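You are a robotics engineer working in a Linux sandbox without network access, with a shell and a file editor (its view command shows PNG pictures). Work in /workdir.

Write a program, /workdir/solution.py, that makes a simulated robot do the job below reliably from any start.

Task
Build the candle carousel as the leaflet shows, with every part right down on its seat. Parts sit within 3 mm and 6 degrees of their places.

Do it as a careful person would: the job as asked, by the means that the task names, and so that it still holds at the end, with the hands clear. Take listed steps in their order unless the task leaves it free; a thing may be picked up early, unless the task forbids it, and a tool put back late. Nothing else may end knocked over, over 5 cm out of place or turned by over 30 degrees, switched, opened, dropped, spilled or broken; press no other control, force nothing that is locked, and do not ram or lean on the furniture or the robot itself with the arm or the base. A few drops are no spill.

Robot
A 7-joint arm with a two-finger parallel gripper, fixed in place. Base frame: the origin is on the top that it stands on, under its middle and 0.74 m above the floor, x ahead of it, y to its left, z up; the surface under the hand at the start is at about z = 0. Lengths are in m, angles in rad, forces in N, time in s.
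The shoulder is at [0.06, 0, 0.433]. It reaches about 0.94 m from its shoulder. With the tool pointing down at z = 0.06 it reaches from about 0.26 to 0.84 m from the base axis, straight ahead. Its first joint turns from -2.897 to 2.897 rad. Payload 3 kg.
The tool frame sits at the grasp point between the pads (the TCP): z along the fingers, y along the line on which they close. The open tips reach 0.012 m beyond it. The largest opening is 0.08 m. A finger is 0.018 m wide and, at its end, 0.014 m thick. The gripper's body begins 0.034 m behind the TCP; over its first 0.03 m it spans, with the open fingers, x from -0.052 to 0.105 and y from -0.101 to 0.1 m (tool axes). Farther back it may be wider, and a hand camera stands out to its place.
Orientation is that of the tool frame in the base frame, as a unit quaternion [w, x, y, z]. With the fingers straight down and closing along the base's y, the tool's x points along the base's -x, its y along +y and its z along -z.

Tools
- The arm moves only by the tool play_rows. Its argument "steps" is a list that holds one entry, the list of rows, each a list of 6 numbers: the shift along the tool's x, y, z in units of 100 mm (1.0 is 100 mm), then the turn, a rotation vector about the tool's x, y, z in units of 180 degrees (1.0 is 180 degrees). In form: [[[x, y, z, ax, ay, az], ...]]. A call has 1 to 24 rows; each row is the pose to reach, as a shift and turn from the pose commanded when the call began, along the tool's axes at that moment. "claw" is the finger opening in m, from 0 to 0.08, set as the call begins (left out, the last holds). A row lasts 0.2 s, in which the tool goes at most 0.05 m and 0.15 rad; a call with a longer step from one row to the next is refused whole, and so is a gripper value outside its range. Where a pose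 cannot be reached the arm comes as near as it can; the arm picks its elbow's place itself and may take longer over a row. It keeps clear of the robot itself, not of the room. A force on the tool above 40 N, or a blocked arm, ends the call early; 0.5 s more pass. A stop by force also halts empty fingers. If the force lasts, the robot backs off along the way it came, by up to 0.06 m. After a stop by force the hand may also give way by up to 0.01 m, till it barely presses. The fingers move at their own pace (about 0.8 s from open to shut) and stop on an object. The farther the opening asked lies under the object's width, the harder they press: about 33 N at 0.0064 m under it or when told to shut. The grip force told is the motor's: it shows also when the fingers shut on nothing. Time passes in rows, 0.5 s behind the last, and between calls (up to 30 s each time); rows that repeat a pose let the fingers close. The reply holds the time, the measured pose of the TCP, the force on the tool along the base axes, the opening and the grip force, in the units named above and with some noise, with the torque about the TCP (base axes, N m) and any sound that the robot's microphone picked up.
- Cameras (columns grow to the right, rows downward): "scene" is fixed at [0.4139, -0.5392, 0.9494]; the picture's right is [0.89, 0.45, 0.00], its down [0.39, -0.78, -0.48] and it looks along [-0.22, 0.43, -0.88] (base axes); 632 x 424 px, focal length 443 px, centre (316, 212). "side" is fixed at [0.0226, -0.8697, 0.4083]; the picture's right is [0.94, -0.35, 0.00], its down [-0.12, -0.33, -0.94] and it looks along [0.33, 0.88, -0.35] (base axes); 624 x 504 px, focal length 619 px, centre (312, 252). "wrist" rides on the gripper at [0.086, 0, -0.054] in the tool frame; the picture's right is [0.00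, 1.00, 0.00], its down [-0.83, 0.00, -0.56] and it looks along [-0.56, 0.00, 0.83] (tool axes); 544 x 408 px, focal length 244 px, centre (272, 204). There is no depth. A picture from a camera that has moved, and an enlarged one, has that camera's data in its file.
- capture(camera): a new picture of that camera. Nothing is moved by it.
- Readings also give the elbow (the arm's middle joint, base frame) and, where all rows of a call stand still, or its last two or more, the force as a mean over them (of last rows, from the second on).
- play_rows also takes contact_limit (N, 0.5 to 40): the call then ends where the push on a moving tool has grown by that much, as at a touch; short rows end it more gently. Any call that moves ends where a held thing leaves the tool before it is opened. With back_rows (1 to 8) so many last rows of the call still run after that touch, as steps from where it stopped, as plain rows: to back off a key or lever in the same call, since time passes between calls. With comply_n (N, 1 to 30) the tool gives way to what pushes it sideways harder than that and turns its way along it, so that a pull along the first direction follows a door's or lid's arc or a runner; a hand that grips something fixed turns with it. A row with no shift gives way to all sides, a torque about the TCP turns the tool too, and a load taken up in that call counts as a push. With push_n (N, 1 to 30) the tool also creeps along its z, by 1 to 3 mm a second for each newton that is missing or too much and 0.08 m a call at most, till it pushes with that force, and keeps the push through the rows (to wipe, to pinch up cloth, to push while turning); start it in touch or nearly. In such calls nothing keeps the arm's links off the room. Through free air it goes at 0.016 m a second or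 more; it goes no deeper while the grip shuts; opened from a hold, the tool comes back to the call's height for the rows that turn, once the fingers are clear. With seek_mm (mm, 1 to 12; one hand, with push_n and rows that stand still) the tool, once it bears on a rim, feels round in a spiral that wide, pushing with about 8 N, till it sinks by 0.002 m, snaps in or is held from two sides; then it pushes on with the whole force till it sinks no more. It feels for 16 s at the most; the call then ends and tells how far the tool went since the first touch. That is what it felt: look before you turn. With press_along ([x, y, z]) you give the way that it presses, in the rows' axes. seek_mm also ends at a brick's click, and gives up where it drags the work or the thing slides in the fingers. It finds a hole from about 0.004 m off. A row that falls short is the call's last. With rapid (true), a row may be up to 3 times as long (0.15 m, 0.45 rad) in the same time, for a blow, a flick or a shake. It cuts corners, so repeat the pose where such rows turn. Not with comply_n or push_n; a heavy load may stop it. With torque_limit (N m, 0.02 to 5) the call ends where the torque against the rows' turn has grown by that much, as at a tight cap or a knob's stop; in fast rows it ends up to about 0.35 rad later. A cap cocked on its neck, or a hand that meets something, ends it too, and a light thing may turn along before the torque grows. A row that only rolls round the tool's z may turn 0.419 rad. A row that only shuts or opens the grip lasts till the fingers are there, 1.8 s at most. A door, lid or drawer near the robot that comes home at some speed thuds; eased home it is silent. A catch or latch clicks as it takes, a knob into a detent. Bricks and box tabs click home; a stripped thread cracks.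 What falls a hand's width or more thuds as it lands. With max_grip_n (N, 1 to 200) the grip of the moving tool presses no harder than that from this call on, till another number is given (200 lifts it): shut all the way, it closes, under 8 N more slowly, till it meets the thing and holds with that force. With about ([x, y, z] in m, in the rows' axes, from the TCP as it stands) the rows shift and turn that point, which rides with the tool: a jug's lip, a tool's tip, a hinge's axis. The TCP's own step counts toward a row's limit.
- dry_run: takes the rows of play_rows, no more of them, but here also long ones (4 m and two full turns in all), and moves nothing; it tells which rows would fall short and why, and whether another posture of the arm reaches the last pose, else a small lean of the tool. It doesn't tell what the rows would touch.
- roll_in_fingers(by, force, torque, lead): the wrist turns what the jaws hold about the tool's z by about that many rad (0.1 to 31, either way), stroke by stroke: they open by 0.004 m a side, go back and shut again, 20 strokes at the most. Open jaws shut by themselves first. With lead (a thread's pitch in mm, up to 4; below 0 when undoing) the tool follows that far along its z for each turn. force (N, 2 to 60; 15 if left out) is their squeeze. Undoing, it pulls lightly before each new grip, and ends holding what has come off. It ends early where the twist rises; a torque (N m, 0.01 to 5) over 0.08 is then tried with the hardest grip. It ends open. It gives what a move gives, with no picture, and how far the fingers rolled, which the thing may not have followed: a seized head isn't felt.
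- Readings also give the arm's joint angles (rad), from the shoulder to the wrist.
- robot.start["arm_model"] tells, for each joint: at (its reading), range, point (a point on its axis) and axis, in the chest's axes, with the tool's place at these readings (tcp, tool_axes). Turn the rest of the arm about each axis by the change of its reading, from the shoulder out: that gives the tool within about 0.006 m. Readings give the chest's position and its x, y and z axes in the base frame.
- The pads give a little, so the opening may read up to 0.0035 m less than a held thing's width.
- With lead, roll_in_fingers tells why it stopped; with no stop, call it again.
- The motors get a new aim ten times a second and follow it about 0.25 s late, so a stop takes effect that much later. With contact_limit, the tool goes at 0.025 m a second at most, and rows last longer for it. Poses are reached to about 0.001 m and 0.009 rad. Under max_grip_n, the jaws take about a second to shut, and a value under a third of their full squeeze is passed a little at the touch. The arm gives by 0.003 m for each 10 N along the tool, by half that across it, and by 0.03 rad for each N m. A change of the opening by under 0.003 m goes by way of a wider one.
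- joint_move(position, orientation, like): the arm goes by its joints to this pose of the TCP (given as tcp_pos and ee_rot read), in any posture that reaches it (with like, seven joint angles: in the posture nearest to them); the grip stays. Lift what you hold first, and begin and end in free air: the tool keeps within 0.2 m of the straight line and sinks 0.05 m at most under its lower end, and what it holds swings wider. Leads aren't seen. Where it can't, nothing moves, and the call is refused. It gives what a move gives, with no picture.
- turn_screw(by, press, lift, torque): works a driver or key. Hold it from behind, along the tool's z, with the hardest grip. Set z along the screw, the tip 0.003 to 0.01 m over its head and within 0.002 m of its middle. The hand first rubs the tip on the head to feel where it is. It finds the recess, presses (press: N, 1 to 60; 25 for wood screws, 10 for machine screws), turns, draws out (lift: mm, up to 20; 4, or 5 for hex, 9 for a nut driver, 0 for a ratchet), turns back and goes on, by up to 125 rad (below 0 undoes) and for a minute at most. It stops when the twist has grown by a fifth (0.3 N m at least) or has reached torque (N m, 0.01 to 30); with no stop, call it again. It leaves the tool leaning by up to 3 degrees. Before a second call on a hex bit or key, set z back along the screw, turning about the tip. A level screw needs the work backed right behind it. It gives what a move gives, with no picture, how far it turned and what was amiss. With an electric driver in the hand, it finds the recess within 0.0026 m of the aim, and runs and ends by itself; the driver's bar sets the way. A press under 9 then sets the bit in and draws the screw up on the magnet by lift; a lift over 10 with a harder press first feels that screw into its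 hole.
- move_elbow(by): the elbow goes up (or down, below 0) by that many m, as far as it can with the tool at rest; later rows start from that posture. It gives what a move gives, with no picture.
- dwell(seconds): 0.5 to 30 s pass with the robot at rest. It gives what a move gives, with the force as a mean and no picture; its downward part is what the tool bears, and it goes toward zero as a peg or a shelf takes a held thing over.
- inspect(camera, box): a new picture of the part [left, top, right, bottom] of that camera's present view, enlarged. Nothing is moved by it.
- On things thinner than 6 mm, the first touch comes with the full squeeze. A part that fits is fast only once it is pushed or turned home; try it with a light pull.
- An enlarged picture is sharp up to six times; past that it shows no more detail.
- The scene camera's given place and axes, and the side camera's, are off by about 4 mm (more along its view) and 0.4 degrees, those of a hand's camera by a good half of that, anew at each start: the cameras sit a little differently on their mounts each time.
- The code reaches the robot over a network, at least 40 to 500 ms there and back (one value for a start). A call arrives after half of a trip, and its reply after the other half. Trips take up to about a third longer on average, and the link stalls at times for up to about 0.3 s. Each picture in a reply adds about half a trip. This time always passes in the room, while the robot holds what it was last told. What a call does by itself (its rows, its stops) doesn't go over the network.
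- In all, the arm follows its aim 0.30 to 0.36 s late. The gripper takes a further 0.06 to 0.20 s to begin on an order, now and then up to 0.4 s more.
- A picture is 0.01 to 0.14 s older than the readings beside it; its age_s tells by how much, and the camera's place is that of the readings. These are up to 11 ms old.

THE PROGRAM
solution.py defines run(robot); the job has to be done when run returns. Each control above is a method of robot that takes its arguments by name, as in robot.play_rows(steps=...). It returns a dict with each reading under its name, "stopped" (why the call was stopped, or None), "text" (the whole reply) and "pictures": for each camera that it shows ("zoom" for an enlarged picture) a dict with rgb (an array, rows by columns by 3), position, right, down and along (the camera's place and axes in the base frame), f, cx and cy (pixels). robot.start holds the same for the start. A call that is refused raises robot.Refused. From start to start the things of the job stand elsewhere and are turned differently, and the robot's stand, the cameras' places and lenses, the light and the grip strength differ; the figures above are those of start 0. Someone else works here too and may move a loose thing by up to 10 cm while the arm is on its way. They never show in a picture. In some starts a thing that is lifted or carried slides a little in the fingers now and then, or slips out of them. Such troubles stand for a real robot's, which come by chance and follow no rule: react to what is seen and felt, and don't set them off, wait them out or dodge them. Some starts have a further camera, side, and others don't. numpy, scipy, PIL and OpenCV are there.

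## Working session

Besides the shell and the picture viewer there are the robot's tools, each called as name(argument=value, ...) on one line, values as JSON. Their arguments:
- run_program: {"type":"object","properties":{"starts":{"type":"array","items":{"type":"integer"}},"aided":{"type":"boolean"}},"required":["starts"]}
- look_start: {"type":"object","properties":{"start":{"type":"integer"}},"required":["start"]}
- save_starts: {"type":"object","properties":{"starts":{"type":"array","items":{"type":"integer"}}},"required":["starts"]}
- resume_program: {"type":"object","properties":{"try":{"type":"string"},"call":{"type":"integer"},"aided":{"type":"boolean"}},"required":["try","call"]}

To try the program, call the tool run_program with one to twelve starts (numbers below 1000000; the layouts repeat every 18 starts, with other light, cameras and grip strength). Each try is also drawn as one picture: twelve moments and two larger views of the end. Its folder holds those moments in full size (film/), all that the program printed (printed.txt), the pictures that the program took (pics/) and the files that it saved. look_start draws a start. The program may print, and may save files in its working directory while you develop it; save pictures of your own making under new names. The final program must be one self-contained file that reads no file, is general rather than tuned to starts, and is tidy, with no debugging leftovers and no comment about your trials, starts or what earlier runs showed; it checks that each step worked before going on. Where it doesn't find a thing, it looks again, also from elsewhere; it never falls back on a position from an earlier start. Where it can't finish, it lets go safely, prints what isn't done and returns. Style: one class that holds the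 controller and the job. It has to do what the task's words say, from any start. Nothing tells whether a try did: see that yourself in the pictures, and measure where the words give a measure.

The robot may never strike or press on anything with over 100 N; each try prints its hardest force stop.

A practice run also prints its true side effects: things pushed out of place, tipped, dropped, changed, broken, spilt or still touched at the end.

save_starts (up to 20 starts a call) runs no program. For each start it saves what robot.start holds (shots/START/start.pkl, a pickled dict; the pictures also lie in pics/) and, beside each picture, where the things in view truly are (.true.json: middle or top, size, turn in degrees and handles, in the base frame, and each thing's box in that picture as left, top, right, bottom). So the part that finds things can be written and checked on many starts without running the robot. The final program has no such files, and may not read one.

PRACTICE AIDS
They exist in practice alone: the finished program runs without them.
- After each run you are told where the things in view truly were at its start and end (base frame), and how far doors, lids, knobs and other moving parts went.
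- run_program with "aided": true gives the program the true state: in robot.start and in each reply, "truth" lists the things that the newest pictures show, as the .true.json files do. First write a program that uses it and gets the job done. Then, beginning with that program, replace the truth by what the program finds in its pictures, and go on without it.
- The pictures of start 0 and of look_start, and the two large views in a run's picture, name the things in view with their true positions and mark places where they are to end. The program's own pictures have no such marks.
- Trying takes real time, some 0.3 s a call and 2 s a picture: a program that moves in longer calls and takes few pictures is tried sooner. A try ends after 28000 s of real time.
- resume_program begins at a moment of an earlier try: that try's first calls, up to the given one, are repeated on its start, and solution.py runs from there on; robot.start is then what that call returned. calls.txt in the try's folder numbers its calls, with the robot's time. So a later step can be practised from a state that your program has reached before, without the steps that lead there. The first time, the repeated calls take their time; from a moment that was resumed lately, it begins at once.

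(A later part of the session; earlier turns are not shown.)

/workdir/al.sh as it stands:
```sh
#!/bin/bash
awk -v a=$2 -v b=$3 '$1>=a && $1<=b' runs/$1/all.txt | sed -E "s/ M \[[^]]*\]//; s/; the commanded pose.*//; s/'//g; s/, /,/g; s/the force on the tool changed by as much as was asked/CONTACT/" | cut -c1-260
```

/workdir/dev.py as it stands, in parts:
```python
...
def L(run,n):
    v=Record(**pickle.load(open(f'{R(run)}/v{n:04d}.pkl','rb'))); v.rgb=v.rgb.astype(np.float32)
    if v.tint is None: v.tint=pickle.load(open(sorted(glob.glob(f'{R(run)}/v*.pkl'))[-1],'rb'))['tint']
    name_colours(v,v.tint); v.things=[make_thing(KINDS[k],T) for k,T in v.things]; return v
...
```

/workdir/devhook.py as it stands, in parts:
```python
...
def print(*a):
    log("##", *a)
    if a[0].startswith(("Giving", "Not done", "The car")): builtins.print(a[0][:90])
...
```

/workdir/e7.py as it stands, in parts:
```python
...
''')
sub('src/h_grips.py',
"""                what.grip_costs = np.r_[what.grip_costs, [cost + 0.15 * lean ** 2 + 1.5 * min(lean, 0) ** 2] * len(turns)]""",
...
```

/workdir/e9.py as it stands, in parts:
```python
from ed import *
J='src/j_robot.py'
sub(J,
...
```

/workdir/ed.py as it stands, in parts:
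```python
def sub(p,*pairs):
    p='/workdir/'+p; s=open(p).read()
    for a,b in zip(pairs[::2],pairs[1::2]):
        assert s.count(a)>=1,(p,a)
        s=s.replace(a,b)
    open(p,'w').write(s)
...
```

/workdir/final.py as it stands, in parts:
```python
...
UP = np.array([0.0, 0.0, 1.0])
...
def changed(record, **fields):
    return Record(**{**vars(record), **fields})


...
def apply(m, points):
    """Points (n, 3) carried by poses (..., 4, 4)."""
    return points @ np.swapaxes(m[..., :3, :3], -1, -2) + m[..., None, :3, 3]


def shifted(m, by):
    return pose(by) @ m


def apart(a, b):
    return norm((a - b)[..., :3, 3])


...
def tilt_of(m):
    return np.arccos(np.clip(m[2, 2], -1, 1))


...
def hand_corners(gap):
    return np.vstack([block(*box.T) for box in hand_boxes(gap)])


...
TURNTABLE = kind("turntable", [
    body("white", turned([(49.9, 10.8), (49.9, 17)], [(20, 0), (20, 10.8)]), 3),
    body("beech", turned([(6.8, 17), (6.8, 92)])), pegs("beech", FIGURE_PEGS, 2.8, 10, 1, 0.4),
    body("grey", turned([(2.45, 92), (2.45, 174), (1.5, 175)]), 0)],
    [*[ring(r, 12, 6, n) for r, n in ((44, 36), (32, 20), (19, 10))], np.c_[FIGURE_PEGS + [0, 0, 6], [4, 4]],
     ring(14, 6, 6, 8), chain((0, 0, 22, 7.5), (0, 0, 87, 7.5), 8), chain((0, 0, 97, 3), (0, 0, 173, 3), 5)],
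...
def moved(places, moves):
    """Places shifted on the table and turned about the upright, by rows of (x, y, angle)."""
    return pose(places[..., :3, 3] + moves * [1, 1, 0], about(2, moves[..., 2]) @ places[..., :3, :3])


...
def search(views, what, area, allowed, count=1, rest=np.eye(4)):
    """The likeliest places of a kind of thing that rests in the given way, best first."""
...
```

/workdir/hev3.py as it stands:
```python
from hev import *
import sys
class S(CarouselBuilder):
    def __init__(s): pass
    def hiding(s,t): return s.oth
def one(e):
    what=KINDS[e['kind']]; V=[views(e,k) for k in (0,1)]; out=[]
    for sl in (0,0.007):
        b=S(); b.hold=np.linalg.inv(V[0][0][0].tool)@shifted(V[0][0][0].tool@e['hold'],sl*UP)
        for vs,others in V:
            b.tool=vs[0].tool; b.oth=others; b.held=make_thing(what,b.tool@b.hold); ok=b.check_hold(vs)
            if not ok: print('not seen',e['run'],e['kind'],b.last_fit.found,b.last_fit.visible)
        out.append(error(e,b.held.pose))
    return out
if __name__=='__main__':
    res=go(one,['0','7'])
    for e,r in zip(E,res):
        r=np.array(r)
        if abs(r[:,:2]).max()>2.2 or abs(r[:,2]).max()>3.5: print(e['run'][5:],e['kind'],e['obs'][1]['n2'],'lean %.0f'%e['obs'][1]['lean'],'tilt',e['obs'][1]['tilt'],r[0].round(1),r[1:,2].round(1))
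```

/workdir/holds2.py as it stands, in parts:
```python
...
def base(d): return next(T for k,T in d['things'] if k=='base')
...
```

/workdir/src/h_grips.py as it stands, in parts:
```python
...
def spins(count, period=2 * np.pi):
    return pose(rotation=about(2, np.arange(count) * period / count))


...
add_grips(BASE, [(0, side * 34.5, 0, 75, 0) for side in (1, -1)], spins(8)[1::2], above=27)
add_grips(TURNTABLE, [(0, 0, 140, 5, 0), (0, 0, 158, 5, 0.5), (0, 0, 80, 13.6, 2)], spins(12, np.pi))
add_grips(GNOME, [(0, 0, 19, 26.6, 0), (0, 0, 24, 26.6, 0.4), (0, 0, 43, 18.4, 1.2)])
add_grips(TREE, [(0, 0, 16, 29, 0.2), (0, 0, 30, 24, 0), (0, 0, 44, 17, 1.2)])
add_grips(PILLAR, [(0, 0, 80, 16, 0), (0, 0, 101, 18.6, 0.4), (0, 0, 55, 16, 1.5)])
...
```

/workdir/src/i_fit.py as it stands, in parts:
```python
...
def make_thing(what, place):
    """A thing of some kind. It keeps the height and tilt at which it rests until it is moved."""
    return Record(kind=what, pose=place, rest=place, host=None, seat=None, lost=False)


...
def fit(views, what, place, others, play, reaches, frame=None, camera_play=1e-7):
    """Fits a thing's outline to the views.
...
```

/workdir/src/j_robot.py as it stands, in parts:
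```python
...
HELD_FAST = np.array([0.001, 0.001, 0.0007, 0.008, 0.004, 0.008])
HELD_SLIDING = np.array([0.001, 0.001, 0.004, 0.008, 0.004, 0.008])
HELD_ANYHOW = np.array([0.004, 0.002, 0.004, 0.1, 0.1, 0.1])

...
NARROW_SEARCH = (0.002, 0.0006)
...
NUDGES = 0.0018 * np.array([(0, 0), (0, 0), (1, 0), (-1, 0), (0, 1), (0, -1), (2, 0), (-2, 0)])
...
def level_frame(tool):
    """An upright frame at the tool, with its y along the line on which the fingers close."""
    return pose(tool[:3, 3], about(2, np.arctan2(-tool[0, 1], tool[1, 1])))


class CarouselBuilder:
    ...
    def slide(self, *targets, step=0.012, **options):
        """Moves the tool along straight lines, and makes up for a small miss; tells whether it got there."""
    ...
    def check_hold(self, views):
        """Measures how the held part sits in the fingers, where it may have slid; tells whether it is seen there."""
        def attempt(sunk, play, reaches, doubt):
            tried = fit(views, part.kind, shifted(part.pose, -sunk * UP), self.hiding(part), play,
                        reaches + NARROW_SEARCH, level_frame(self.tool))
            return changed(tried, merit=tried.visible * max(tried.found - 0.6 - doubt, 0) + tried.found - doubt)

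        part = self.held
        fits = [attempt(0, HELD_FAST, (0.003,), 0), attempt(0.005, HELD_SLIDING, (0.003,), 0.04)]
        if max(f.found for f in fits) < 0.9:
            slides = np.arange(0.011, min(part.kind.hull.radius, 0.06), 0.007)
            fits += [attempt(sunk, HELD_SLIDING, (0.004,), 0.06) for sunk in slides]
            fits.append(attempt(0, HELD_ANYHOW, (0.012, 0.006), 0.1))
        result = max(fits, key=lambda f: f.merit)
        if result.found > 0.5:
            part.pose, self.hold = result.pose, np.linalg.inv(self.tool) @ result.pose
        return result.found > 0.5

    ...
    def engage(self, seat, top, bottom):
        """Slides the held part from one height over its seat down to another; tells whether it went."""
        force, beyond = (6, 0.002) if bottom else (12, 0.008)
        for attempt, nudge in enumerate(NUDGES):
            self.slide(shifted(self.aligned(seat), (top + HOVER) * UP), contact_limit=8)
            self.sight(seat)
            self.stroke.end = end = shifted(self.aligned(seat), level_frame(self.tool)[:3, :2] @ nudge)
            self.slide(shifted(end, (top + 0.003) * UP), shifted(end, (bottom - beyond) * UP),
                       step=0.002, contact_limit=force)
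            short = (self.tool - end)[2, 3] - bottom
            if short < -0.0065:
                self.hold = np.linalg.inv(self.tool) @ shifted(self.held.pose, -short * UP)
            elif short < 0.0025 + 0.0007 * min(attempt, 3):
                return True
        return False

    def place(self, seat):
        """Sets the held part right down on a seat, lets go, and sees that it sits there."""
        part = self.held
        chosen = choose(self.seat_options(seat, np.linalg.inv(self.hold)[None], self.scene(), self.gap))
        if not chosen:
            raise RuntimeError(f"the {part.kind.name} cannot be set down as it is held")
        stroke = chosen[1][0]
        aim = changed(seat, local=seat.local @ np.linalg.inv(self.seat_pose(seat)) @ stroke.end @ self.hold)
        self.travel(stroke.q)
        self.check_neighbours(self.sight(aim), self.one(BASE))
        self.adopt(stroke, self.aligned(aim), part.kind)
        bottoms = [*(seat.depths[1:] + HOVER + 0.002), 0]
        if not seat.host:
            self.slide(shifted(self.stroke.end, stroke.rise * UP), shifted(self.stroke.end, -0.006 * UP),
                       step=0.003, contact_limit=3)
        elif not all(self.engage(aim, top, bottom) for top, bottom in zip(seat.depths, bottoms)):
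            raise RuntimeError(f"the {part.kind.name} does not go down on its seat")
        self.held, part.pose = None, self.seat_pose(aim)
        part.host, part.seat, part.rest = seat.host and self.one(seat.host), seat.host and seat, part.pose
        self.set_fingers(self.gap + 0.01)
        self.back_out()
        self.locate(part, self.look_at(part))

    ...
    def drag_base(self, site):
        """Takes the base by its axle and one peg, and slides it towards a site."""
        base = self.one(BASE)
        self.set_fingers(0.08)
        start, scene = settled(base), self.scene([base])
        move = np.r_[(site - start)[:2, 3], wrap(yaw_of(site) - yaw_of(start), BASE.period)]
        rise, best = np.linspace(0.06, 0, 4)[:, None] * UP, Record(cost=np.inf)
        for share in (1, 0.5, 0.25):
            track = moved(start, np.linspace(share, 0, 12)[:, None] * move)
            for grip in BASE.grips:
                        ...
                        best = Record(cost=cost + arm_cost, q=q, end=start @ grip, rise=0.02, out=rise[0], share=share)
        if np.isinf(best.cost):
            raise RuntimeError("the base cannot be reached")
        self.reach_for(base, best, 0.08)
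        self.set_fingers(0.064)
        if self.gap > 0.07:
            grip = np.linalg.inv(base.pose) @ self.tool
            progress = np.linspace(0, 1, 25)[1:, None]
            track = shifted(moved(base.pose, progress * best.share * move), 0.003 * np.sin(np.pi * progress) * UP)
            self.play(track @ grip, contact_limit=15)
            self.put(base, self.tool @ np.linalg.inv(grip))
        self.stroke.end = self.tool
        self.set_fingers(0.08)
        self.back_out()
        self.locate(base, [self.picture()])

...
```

View /workdir/v/a.png

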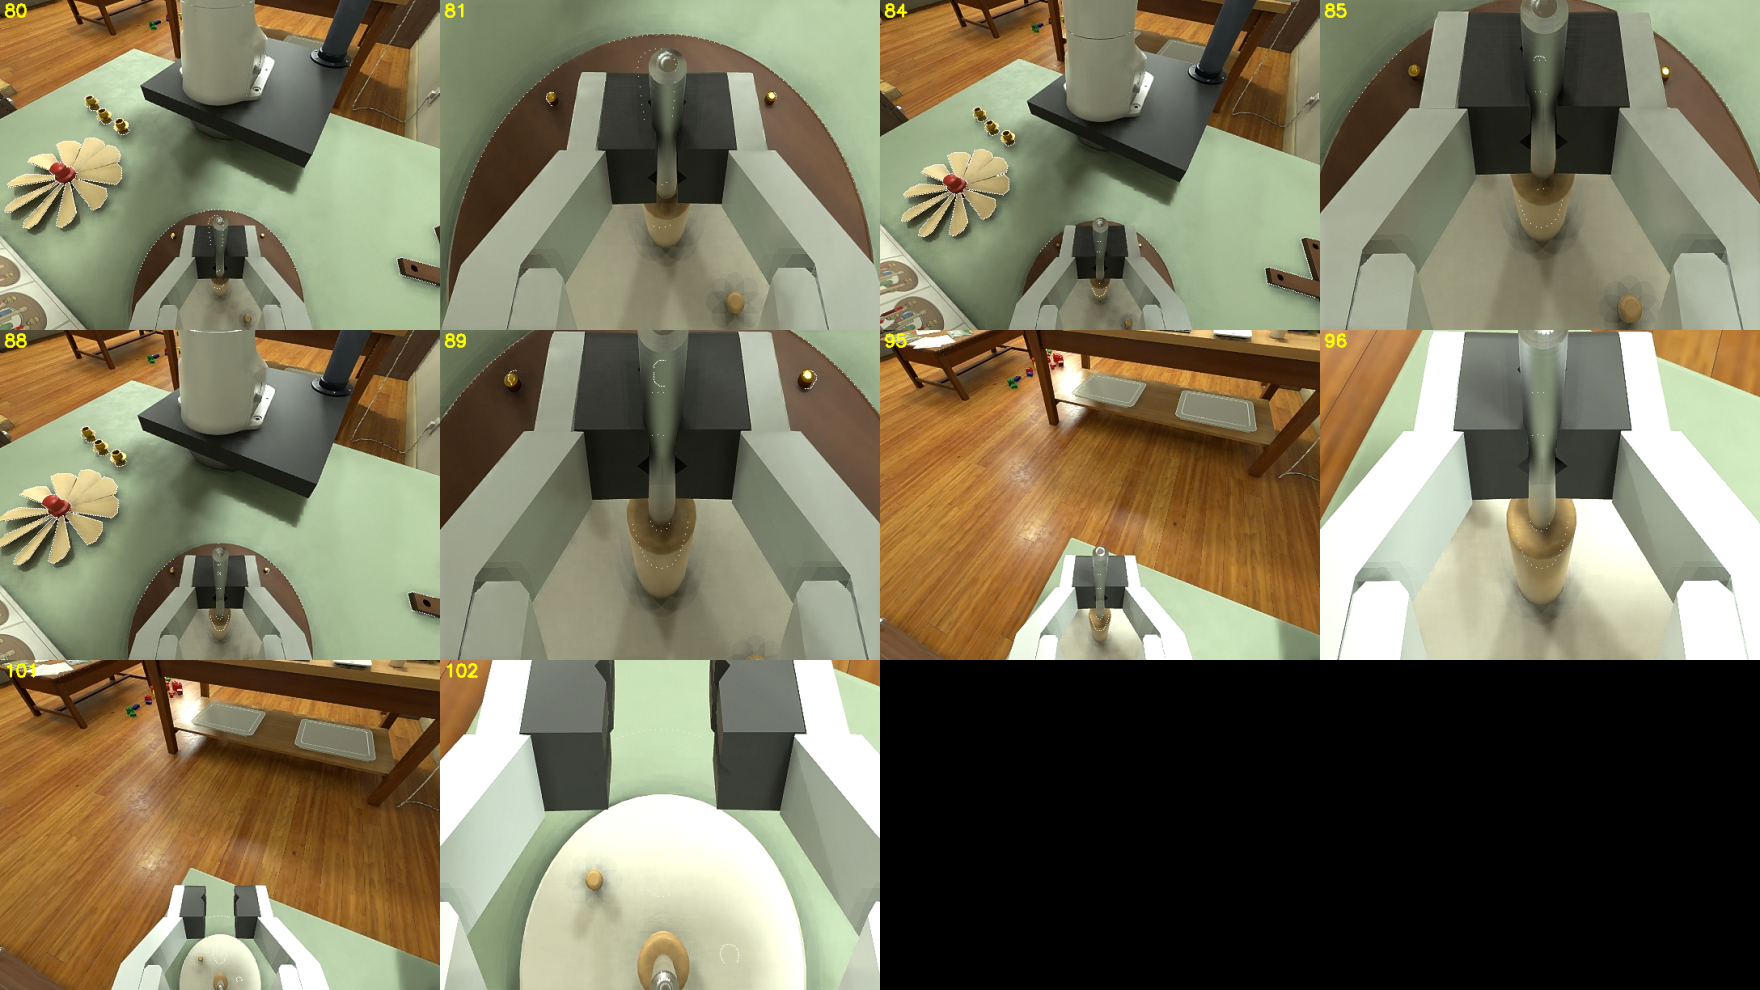

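```bash
cd /workdir && for d in runs/019_* runs/020_* runs/021_*; do grep -A1 "PLACE turntable" $d/log.txt | head -2 | tr '\n' ' ' | sed -E 's/.*holdy (\S+) .*lean (-?[0-9]+).*hold (\S+) .*err\([^)]*\)( tilt ([0-9]+))?.*/\2 \3 y\1 t\5/'; echo; done | sort -n | tr '\n' ';'; echo; cat > t_h46.py <<'EOF'
from dev import *
for ns in ((80,81),(84,85),(88,89),(95,96)):
    vs=[L('runs/021_start46',n) for n in ns]; v0=L('runs/021_start46',80); i=v0.held.index(True)
    hold=np.linalg.inv(v0.tool)@v0.things[i].pose; T=vs[0].tool; P=T@hold; oth=[t for k,t in enumerate(vs[0].things) if k!=i]
    for nm,play,re in (('fast',HELD_FAST,(0.003,)),('mid',np.array([.002,.001,.001,.02,.05,.03]),(0.004,)),('mid2',np.array([.002,.001,.001,.02,.05,.03]),(0.008,0.004,)),('any',HELD_ANYHOW,(0.012,0.006)),('any4',HELD_ANYHOW,(0.004,))):
        r=fit(vs,TURNTABLE,P,oth,play,re+NARROW_SEARCH,level_frame(T))
        print(ns,nm,'%.2f/%d'%(r.found,r.visible),((r.pose-P)[:3,3]*1e3).round(1),'tilt %.1f'%np.degrees(tilt_of(r.pose)))
print(hold)
EOF
python t_h46.py
```

```text
40 0.99/230 y0.4 t;40 0.99/236 y-0.6 t;40 0.99/241 y-1.1 t;40 0.99/245 y-1.4 t;40 1.00/239 y0.1 t1;40 1.00/243 y-2.3 t;40 1.00/247 y0.5 t;47 0.93/225 y-0.6 t1;47 0.99/217 y-0.3 t;48 0.98/179 y0.0 t;48 0.98/231 y0.7 t;48 0.98/232 y0.1 t;48 0.98/246 y-0.7 t1;48 0.99/236 y0.1 t1;48 0.99/236 y0.5 t;48 0.99/240 y0.6 t1;48 0.99/241 y-0.4 t;48 1.00/228 y0.8 t1;48 1.00/234 y-0.8 t;49 0.98/229 y-0.9 t;55 0.98/163 y-0.7 t;55 1.00/142 y-0.1 t1;55 1.00/198 y0.0 t;62 0.95/38 y0.1 t;70 0.86/43 y-0.6 t;70 0.87/46 y0.2 t;70 0.89/62 y-0.3 t;70 0.91/65 y0.5 t;70 0.93/46 y0.9 t1;70 0.93/59 y0.2 t1;70 0.94/62 y0.4 t;70 0.96/67 y-0.8 t;70 0.97/66 y-0.0 t;70 0.97/66 y0.4 t1;70 1.00/61 y0.3 t1;71 0.50/36 y0.9 t4;
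(80, 81) fast 0.63/68 [-1.4  3.4  0.3] tilt 0.6
(80, 81) mid 0.90/73 [4.6 5.1 0.4] tilt 1.8
(80, 81) mid2 0.37/75 [-11.9 -15.2   1.7] tilt 7.0
(80, 81) any 0.23/358 [ 14.3 -27.8  41.8] tilt 13.7
(80, 81) any4 0.17/134 [ 17.7 -23.6  -1.8] tilt 10.4
(84, 85) fast 0.77/48 [-0.3  2.2  0.5] tilt 0.4
(84, 85) mid 0.94/83 [8.  7.  1.3] tilt 2.7
(84, 85) mid2 0.21/111 [-18.9 -24.8   3.1] tilt 11.1
(84, 85) any 0.34/145 [ 5.3  6.6 28.5] tilt 2.5
(84, 85) any4 0.68/84 [8.  5.4 2.3] tilt 2.4
(88, 89) fast 0.52/54 [ 0.2  1.2 -0. ] tilt 1.3
(88, 89) mid 0.56/57 [0.9 2.1 0.5] tilt 1.0
(88, 89) mid2 0.73/37 [-1.5 -0.8  0.5] tilt 2.2
(88, 89) any 0.06/140 [14.5  6.1 -0. ] tilt 2.5
(88, 89) any4 0.62/58 [0.8 3.3 4.2] tilt 1.2
(95, 96) fast 0.55/49 [0.1 1.  0.1] tilt 1.2
(95, 96) mid 0.54/69 [4.6 4.1 0.8] tilt 0.7
(95, 96) mid2 0.28/76 [ 4.4  0.2 -0.2] tilt 0.9
(95, 96) any 0.44/133 [ 9.9  0.4 30.3] tilt 2.5
(95, 96) any4 0.53/66 [2.6 4.8 3.3] tilt 0.3
[[-0.2405  0.2375  0.9412 -0.1313]
 [ 0.7064  0.7078  0.0019 -0.0013]
 [-0.6657  0.6653 -0.338   0.0494]
 [ 0.      0.      0.      1.    ]]
```

```bash
cd /workdir && cat > t_tr.py <<'EOF'
from dev import *
import re,ast
rows=[]
for d in sorted(glob.glob('runs/021_*')+glob.glob('runs/020_*')):
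    for l in open(d+'/all.txt'):
        if "'contact_limit': 12" not in l or "'rows': 2," in l: continue
        n=int(l.split()[0]); k=ast.literal_eval(l[l.index('{'):l.index('}')+1]); p=np.array(ast.literal_eval(re.search(r'-> t \S+ (\[.*?\])',l)[1]))
        v=pickle.load(open(f'{d}/v{n-1:04d}.pkl','rb')); T=v['tool']; goal=T[:3,3]+T[:3,:3]@np.array(k['last'][:3])/10
        e=(p-goal)*1e3; e[2]-=8; F=level_frame(T)[:3,:3]; kind=v['things'][v['held'].index(True)][0]
        rows.append((d[5:],n,kind,e@F))
E=np.array([r[3] for r in rows]); ok=E[:,2]<5
print('ok',E[ok].mean(0),E[ok].std(0))
for r in rows:
    if r[3][2]>5: print(r[0],r[1],r[2],r[3].round(1))
EOF
python t_tr.py; ./al.sh 021_start52 145 168 | cut -c1-200
```

```text
ok [ 0.6307  0.1314 -0.1841] [0.9646 0.9041 0.9878]
020_start15 420 candle [-1.   0.1 12.4]
020_start16 368 candle [-2.6 -0.3 11.8]
020_start16 372 candle [-1.8 -1.1 12.3]
020_start37 230 pillar [-1.   1.8 14.5]
020_start42 475 fan wheel [ 0.3  0.3 28.7]
021_start37 87 gnome [-0.4 -1.2 10.4]
021_start37 91 gnome [-0.4 -0.7 11. ]
021_start46 427 candle [ 1.7  0.3 11. ]
021_start46 431 candle [ 0.3  1.4 12.2]
021_start48 426 candle [-4.  -0.6 12.9]
021_start48 430 candle [-1.6  0.1 10.9]
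021_start51 79 turntable [ 1.4  0.  13.3]
021_start51 83 turntable [ 1.   1.1 13.2]
021_start52 149 pillar [ 1.3 -0.9 12.5]
021_start52 153 pillar [ 1.7 -0.1 12.4]
021_start52 157 pillar [ 1.6 -0.2 13.3]
021_start52 162 pillar [ 1.9 -1.3 12.6]
021_start52 386 candle [-0.4 -1.6 11.3]
021_start52 390 candle [ 0.4 -1.8 11.7]
021_start54 82 gnome [ 0.9 -1.5 10.9]
021_start54 342 candle [-1.8 -1.7 12.2]
145 play_rows {contact_limit: 8,rows: 4,last: [-0.292,-0.005,0.327,0.002,0.0,0.004]} -> t 249.8 [0.2774,0.2794,0.1236] F [0.7,0.2,0.2] gap 0.0158 31.9 q [1.133,0.436,-0.058,2.436,-0.497,0.915,-0.232] 
146 play_rows {contact_limit: 8,rows: 2,last: [0.017,-0.001,0.001,0.003,-0.0,0.0]} -> t 251.1 [0.2778,0.2785,0.1253] F [0.6,-0.6,0.3] gap 0.0158 32.2 q [1.136,0.426,-0.061,2.445,-0.511,0.911,-0.223] |
149 play_rows {contact_limit: 12,rows: 15,last: [-0.193,0.002,0.213,-0.001,0.001,0.001]} -> t 254.7 [0.2783,0.2795,0.1171] F [-0.5,-1.4,-0.7] gap 0.0158 31.9 q [1.131,0.457,-0.058,2.426,-0.503,0.908,-
150 play_rows {contact_limit: 8,rows: 1,last: [0.052,0.009,-0.041,0.004,-0.001,0.001]} -> t 255.9 [0.2774,0.2777,0.1238] F [0.3,0.3,0.2] gap 0.0158 32.4 q [1.138,0.429,-0.059,2.447,-0.52,0.908,-0.209]
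153 play_rows {contact_limit: 12,rows: 15,last: [-0.19,-0.002,0.198,-0.002,-0.0,-0.001]} -> t 259.4 [0.2775,0.2796,0.117] F [-0.4,-1.1,-0.5] gap 0.0158 32.2 q [1.131,0.452,-0.056,2.435,-0.517,0.897,-0
154 play_rows {contact_limit: 8,rows: 1,last: [0.055,0.001,-0.04,0.0,0.001,0.001]} -> t 260.6 [0.279,0.2778,0.124] F [0.5,0.3,-0.3] gap 0.0158 31.7 q [1.129,0.429,-0.058,2.447,-0.518,0.906,-0.218] | N
157 play_rows {contact_limit: 12,rows: 16,last: [-0.203,0.012,0.187,-0.001,0.0,0.0]} -> t 264.3 [0.2772,0.2813,0.1179] F [-1.0,0.0,-0.5] gap 0.0158 32.0 q [1.129,0.452,-0.051,2.429,-0.51,0.906,-0.209]
158 play_rows {contact_limit: 8,rows: 1,last: [0.062,0.001,-0.022,0.002,-0.001,-0.001]} -> t 265.5 [0.2765,0.2779,0.1225] F [0.1,-0.2,-0.5] gap 0.0158 32.2 q [1.129,0.435,-0.052,2.445,-0.517,0.908,-0.
159 play_rows {contact_limit: 8,rows: 2,last: [0.008,-0.011,-0.007,0.0,-0.001,0.001]} -> t 266.8 [0.2773,0.2782,0.1238] F [0.2,-0.7,-1.1] gap 0.0158 31.9 q [1.131,0.429,-0.054,2.447,-0.524,0.908,-0.20
162 play_rows {contact_limit: 12,rows: 15,last: [-0.173,-0.001,0.215,-0.006,-0.009,0.003]} -> t 270.8 [0.279,0.2783,0.117] F [-0.6,-0.3,-0.7] gap 0.0158 31.9 q [1.105,0.438,-0.049,2.452,-0.504,0.864,-
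163 play_rows {contact_limit: 8,rows: 1,last: [0.041,0.013,-0.05,0.004,0.003,0.003]} -> t 272.0 [0.2781,0.2767,0.1243] F [-0.3,-0.4,0.0] gap 0.0158 32.1 q [1.121,0.417,-0.054,2.464,-0.522,0.88,-0.194]
164 play_rows {contact_limit: 8,rows: 2,last: [-0.016,0.002,-0.001,-0.003,-0.001,-0.003]} -> t 273.3 [0.2778,0.2787,0.1226] F [0.6,0.0,0.3] gap 0.0158 32.0 q [1.114,0.426,-0.049,2.452,-0.51,0.887,-0.2
167 play_rows {contact_limit: 12,rows: 14,last: [-0.166,0.02,0.197,-0.0,-0.001,-0.001]} -> t 278.0 [0.2762,0.279,0.1056] F [1.1,-0.3,1.8] gap 0.0158 32.2 q [1.115,0.475,-0.051,2.44,-0.525,0.846,-0.183
168 play_rows {claw: 0.025800000000000003,rows: 1,last: [0.0,0.0,-0.0,0.0,-0.0,-0.0]} -> t 279.4 [0.2755,0.2789,0.1055] F [0.1,-0.2,-0.5] gap 0.0256 0.0 q [1.112,0.475,-0.045,2.44,-0.518,0.85,-0.194] 
```

```bash
cd /workdir && rm -rf src_021 && cp -r src src_021 && cat > e10.py <<'EOF'
from ed import *
J='src/j_robot.py'
sub(J,
"HELD_ANYHOW =","HELD_TILTING = np.array([0.002, 0.001, 0.001, 0.02, 0.05, 0.03])\nHELD_ANYHOW =",
"""            return changed(tried, merit=tried.visible * max(tried.found - 0.6 - doubt, 0) + tried.found - doubt)
""","""            evidence = tried.visible * max(tried.found - 0.6 - doubt, 0) + tried.found - doubt
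            return changed(tried, merit=evidence - 300 * apart(tried.pose, part.pose))
""",
"""            fits.append(attempt(0, HELD_ANYHOW, (0.012, 0.006), 0.1))
""","""            fits += [attempt(0, HELD_TILTING, (0.004,), 0.06), attempt(0, HELD_ANYHOW, (0.012, 0.006), 0.1)]
""",
"""        for attempt, nudge in enumerate(NUDGES):
""","""        drift = np.zeros(3)
        for attempt, nudge in enumerate(NUDGES):
""",
"level_frame(self.tool)[:3, :2] @ nudge)","level_frame(self.tool)[:3, :2] @ nudge - 0.7 * drift)",
"""            short = (self.tool - end)[2, 3] - bottom
""","""            drift, short = (self.tool - end)[:3, 3] * [1, 1, 0], (self.tool - end)[2, 3] - bottom
""",
'''    def place(self, seat):''','''    def touch_down(self):
        """Lowers the held part until it is felt to touch the table."""
        end = self.stroke.end
        spare = apply(end, hand_corners(self.gap))[:, 2].min() - self.level
        self.slide(shifted(end, self.stroke.rise * UP), step=0.003, contact_limit=3)
        self.slide(shifted(end, -np.clip(spare, 0.006, 0.05) * UP), step=0.003, contact_limit=3)

    def place(self, seat):''',
"""            self.slide(shifted(self.stroke.end, stroke.rise * UP), shifted(self.stroke.end, -0.006 * UP),
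                       step=0.003, contact_limit=3)
""","""            self.touch_down()
""",
"""            track = shifted(moved(base.pose, progress * best.share * move), 0.003 * np.sin(np.pi * progress) * UP)
            self.play(track @ grip, contact_limit=15)
""","""            eased = (0.003 * np.sin(np.pi * progress) - 0.001 * progress) * UP
            self.play(shifted(moved(base.pose, progress * best.share * move), eased) @ grip, contact_limit=15)
""",
"and slides it towards a site","takes its weight and slides it towards a site")
sub('src/h_grips.py',
"spins(12, np.pi))\n","spins(12, np.pi))\nTURNTABLE.grip_costs += 0.8 * (TURNTABLE.grips[:, 2, 2] > -0.55)  # in flat grips the fingers hide its rim\n")
EOF
python e10.py && ./mk.sh && awk 'length>120{print FILENAME":"FNR": "length}' src/*.py; sed -i "s/,b.last_fit.found,b.last_fit.visible//" hev3.py; OMP_NUM_THREADS=1 python hev3.py; cat >> t_h46.py <<'EOF'
class S(CarouselBuilder):
    def __init__(s): pass
    def hiding(s,t): return oth
b=S(); b.hold=hold
for ns in ((80,81),(84,85),(88,89),(95,96)):
    vs=[L('runs/021_start46',n) for n in ns]; b.tool=vs[0].tool; b.held=make_thing(TURNTABLE,b.tool@b.hold); ok=b.check_hold(vs)
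    x=next(x for x in vs[1].truth if x['name']=='turntable'); c=apply(b.held.pose,TURNTABLE.hull.corners)
    print('SEQ',ok,(((c.min(0)+c.max(0))/2-x['centre'])*1e3).round(1),np.degrees(tilt_of(b.held.pose)),x['tilt'])
EOF
python t_h46.py | grep SEQ; ./fk.sh
```

```text
turntable  0        n18 mean [-0.2  0.2  0.4  0.1] sd [0.7 0.7 0.5 0.2] max [1.5 1.7 1.3 0.4]
turntable  7        n18 mean [-0.2  0.2  0.4  0. ] sd [0.7 0.7 0.5 0.3] max [1.5 1.7 1.3 0.6]
gnome      0        n18 mean [ 0.5 -0.1  1.  -0. ] sd [0.7 1.  0.8 0.4] max [1.8 2.1 2.3 0.8]
gnome      7        n18 mean [ 0.5 -0.1  1.3  0.1] sd [0.7 1.  0.9 0.4] max [1.8 2.1 2.8 0.8]
fir tree   0        n18 mean [0.3 0.2 0.9 0.2] sd [0.7 0.6 1.3 0.8] max [1.2 1.5 5.3 2.7]
fir tree   7        n18 mean [0.3 0.2 0.9 0.2] sd [0.7 0.6 1.4 0.8] max [1.2 1.5 5.8 2.4]
pillar     0        n68 mean [0.1 0.  1.  0.2] sd [0.6 0.6 0.7 0.3] max [1.5 1.2 2.6 0.7]
pillar     7        n68 mean [0.1 0.  1.  0.2] sd [0.6 0.6 0.6 0.3] max [1.5 1.2 2.4 0.7]
candle cup 0        n58 mean [-0.1 -0.  -0.2 -0.2] sd [0.5 0.5 0.5 0.5] max [1.3 1.2 1.2 1.6]
candle cup 7        n58 mean [-0.1 -0.  -0.2 -0.2] sd [0.5 0.5 0.5 0.5] max [1.4 1.2 1.2 1.7]
candle     0        n56 mean [-0.4 -0.1 -1.   0.1] sd [0.7 0.6 0.8 0.6] max [2.  1.4 2.9 2.5]
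candle     7        n56 mean [-0.4 -0.  -1.2  0.1] sd [0.7 0.6 0.9 0.6] max [2.1 1.4 3.2 2.6]
019_start10 fir tree 126 lean 62 tilt 3 [-1.  -0.5  5.3 -2.7] [5.8]
SEQ True [2.2 1.5 1.4] 1.8199984978802475 2
SEQ True [3.2 1.9 1.5] 2.6358934843446598 3
SEQ True [ 5.5  3.2 -0.3] 4.312247854077607 4
SEQ True [6.6 3.1 0.2] 5.010831397904019 5
0 calls 408 t 10
1 cro:3.8 (T4) calls 445 t 17
2 >2.2/-10 calls 402 t 10
3 calls 445 t 14
4 calls 407 t 11
5 calls 445 t 13
6 calls 425 t 12
7 >2.4/20 calls 404 t 9
8 >2.1/20 calls 448 t 15
9 gno:3.9 calls 427 t 12
10 calls 404 t 13
11 calls 440 t 13
12 >2.7/20 >2.8/-10 calls 424 t 11
13 >0.2/-18(L5) cup:3.5 >2.5/55 calls 402 t 8
14 >2.9/-10 calls 404 t 11
15 >2.7/20 >2.9/-10 calls 424 t 13
16 >2.0/20 calls 406 t 12
17 cup:2.7 calls 405 t 8
```

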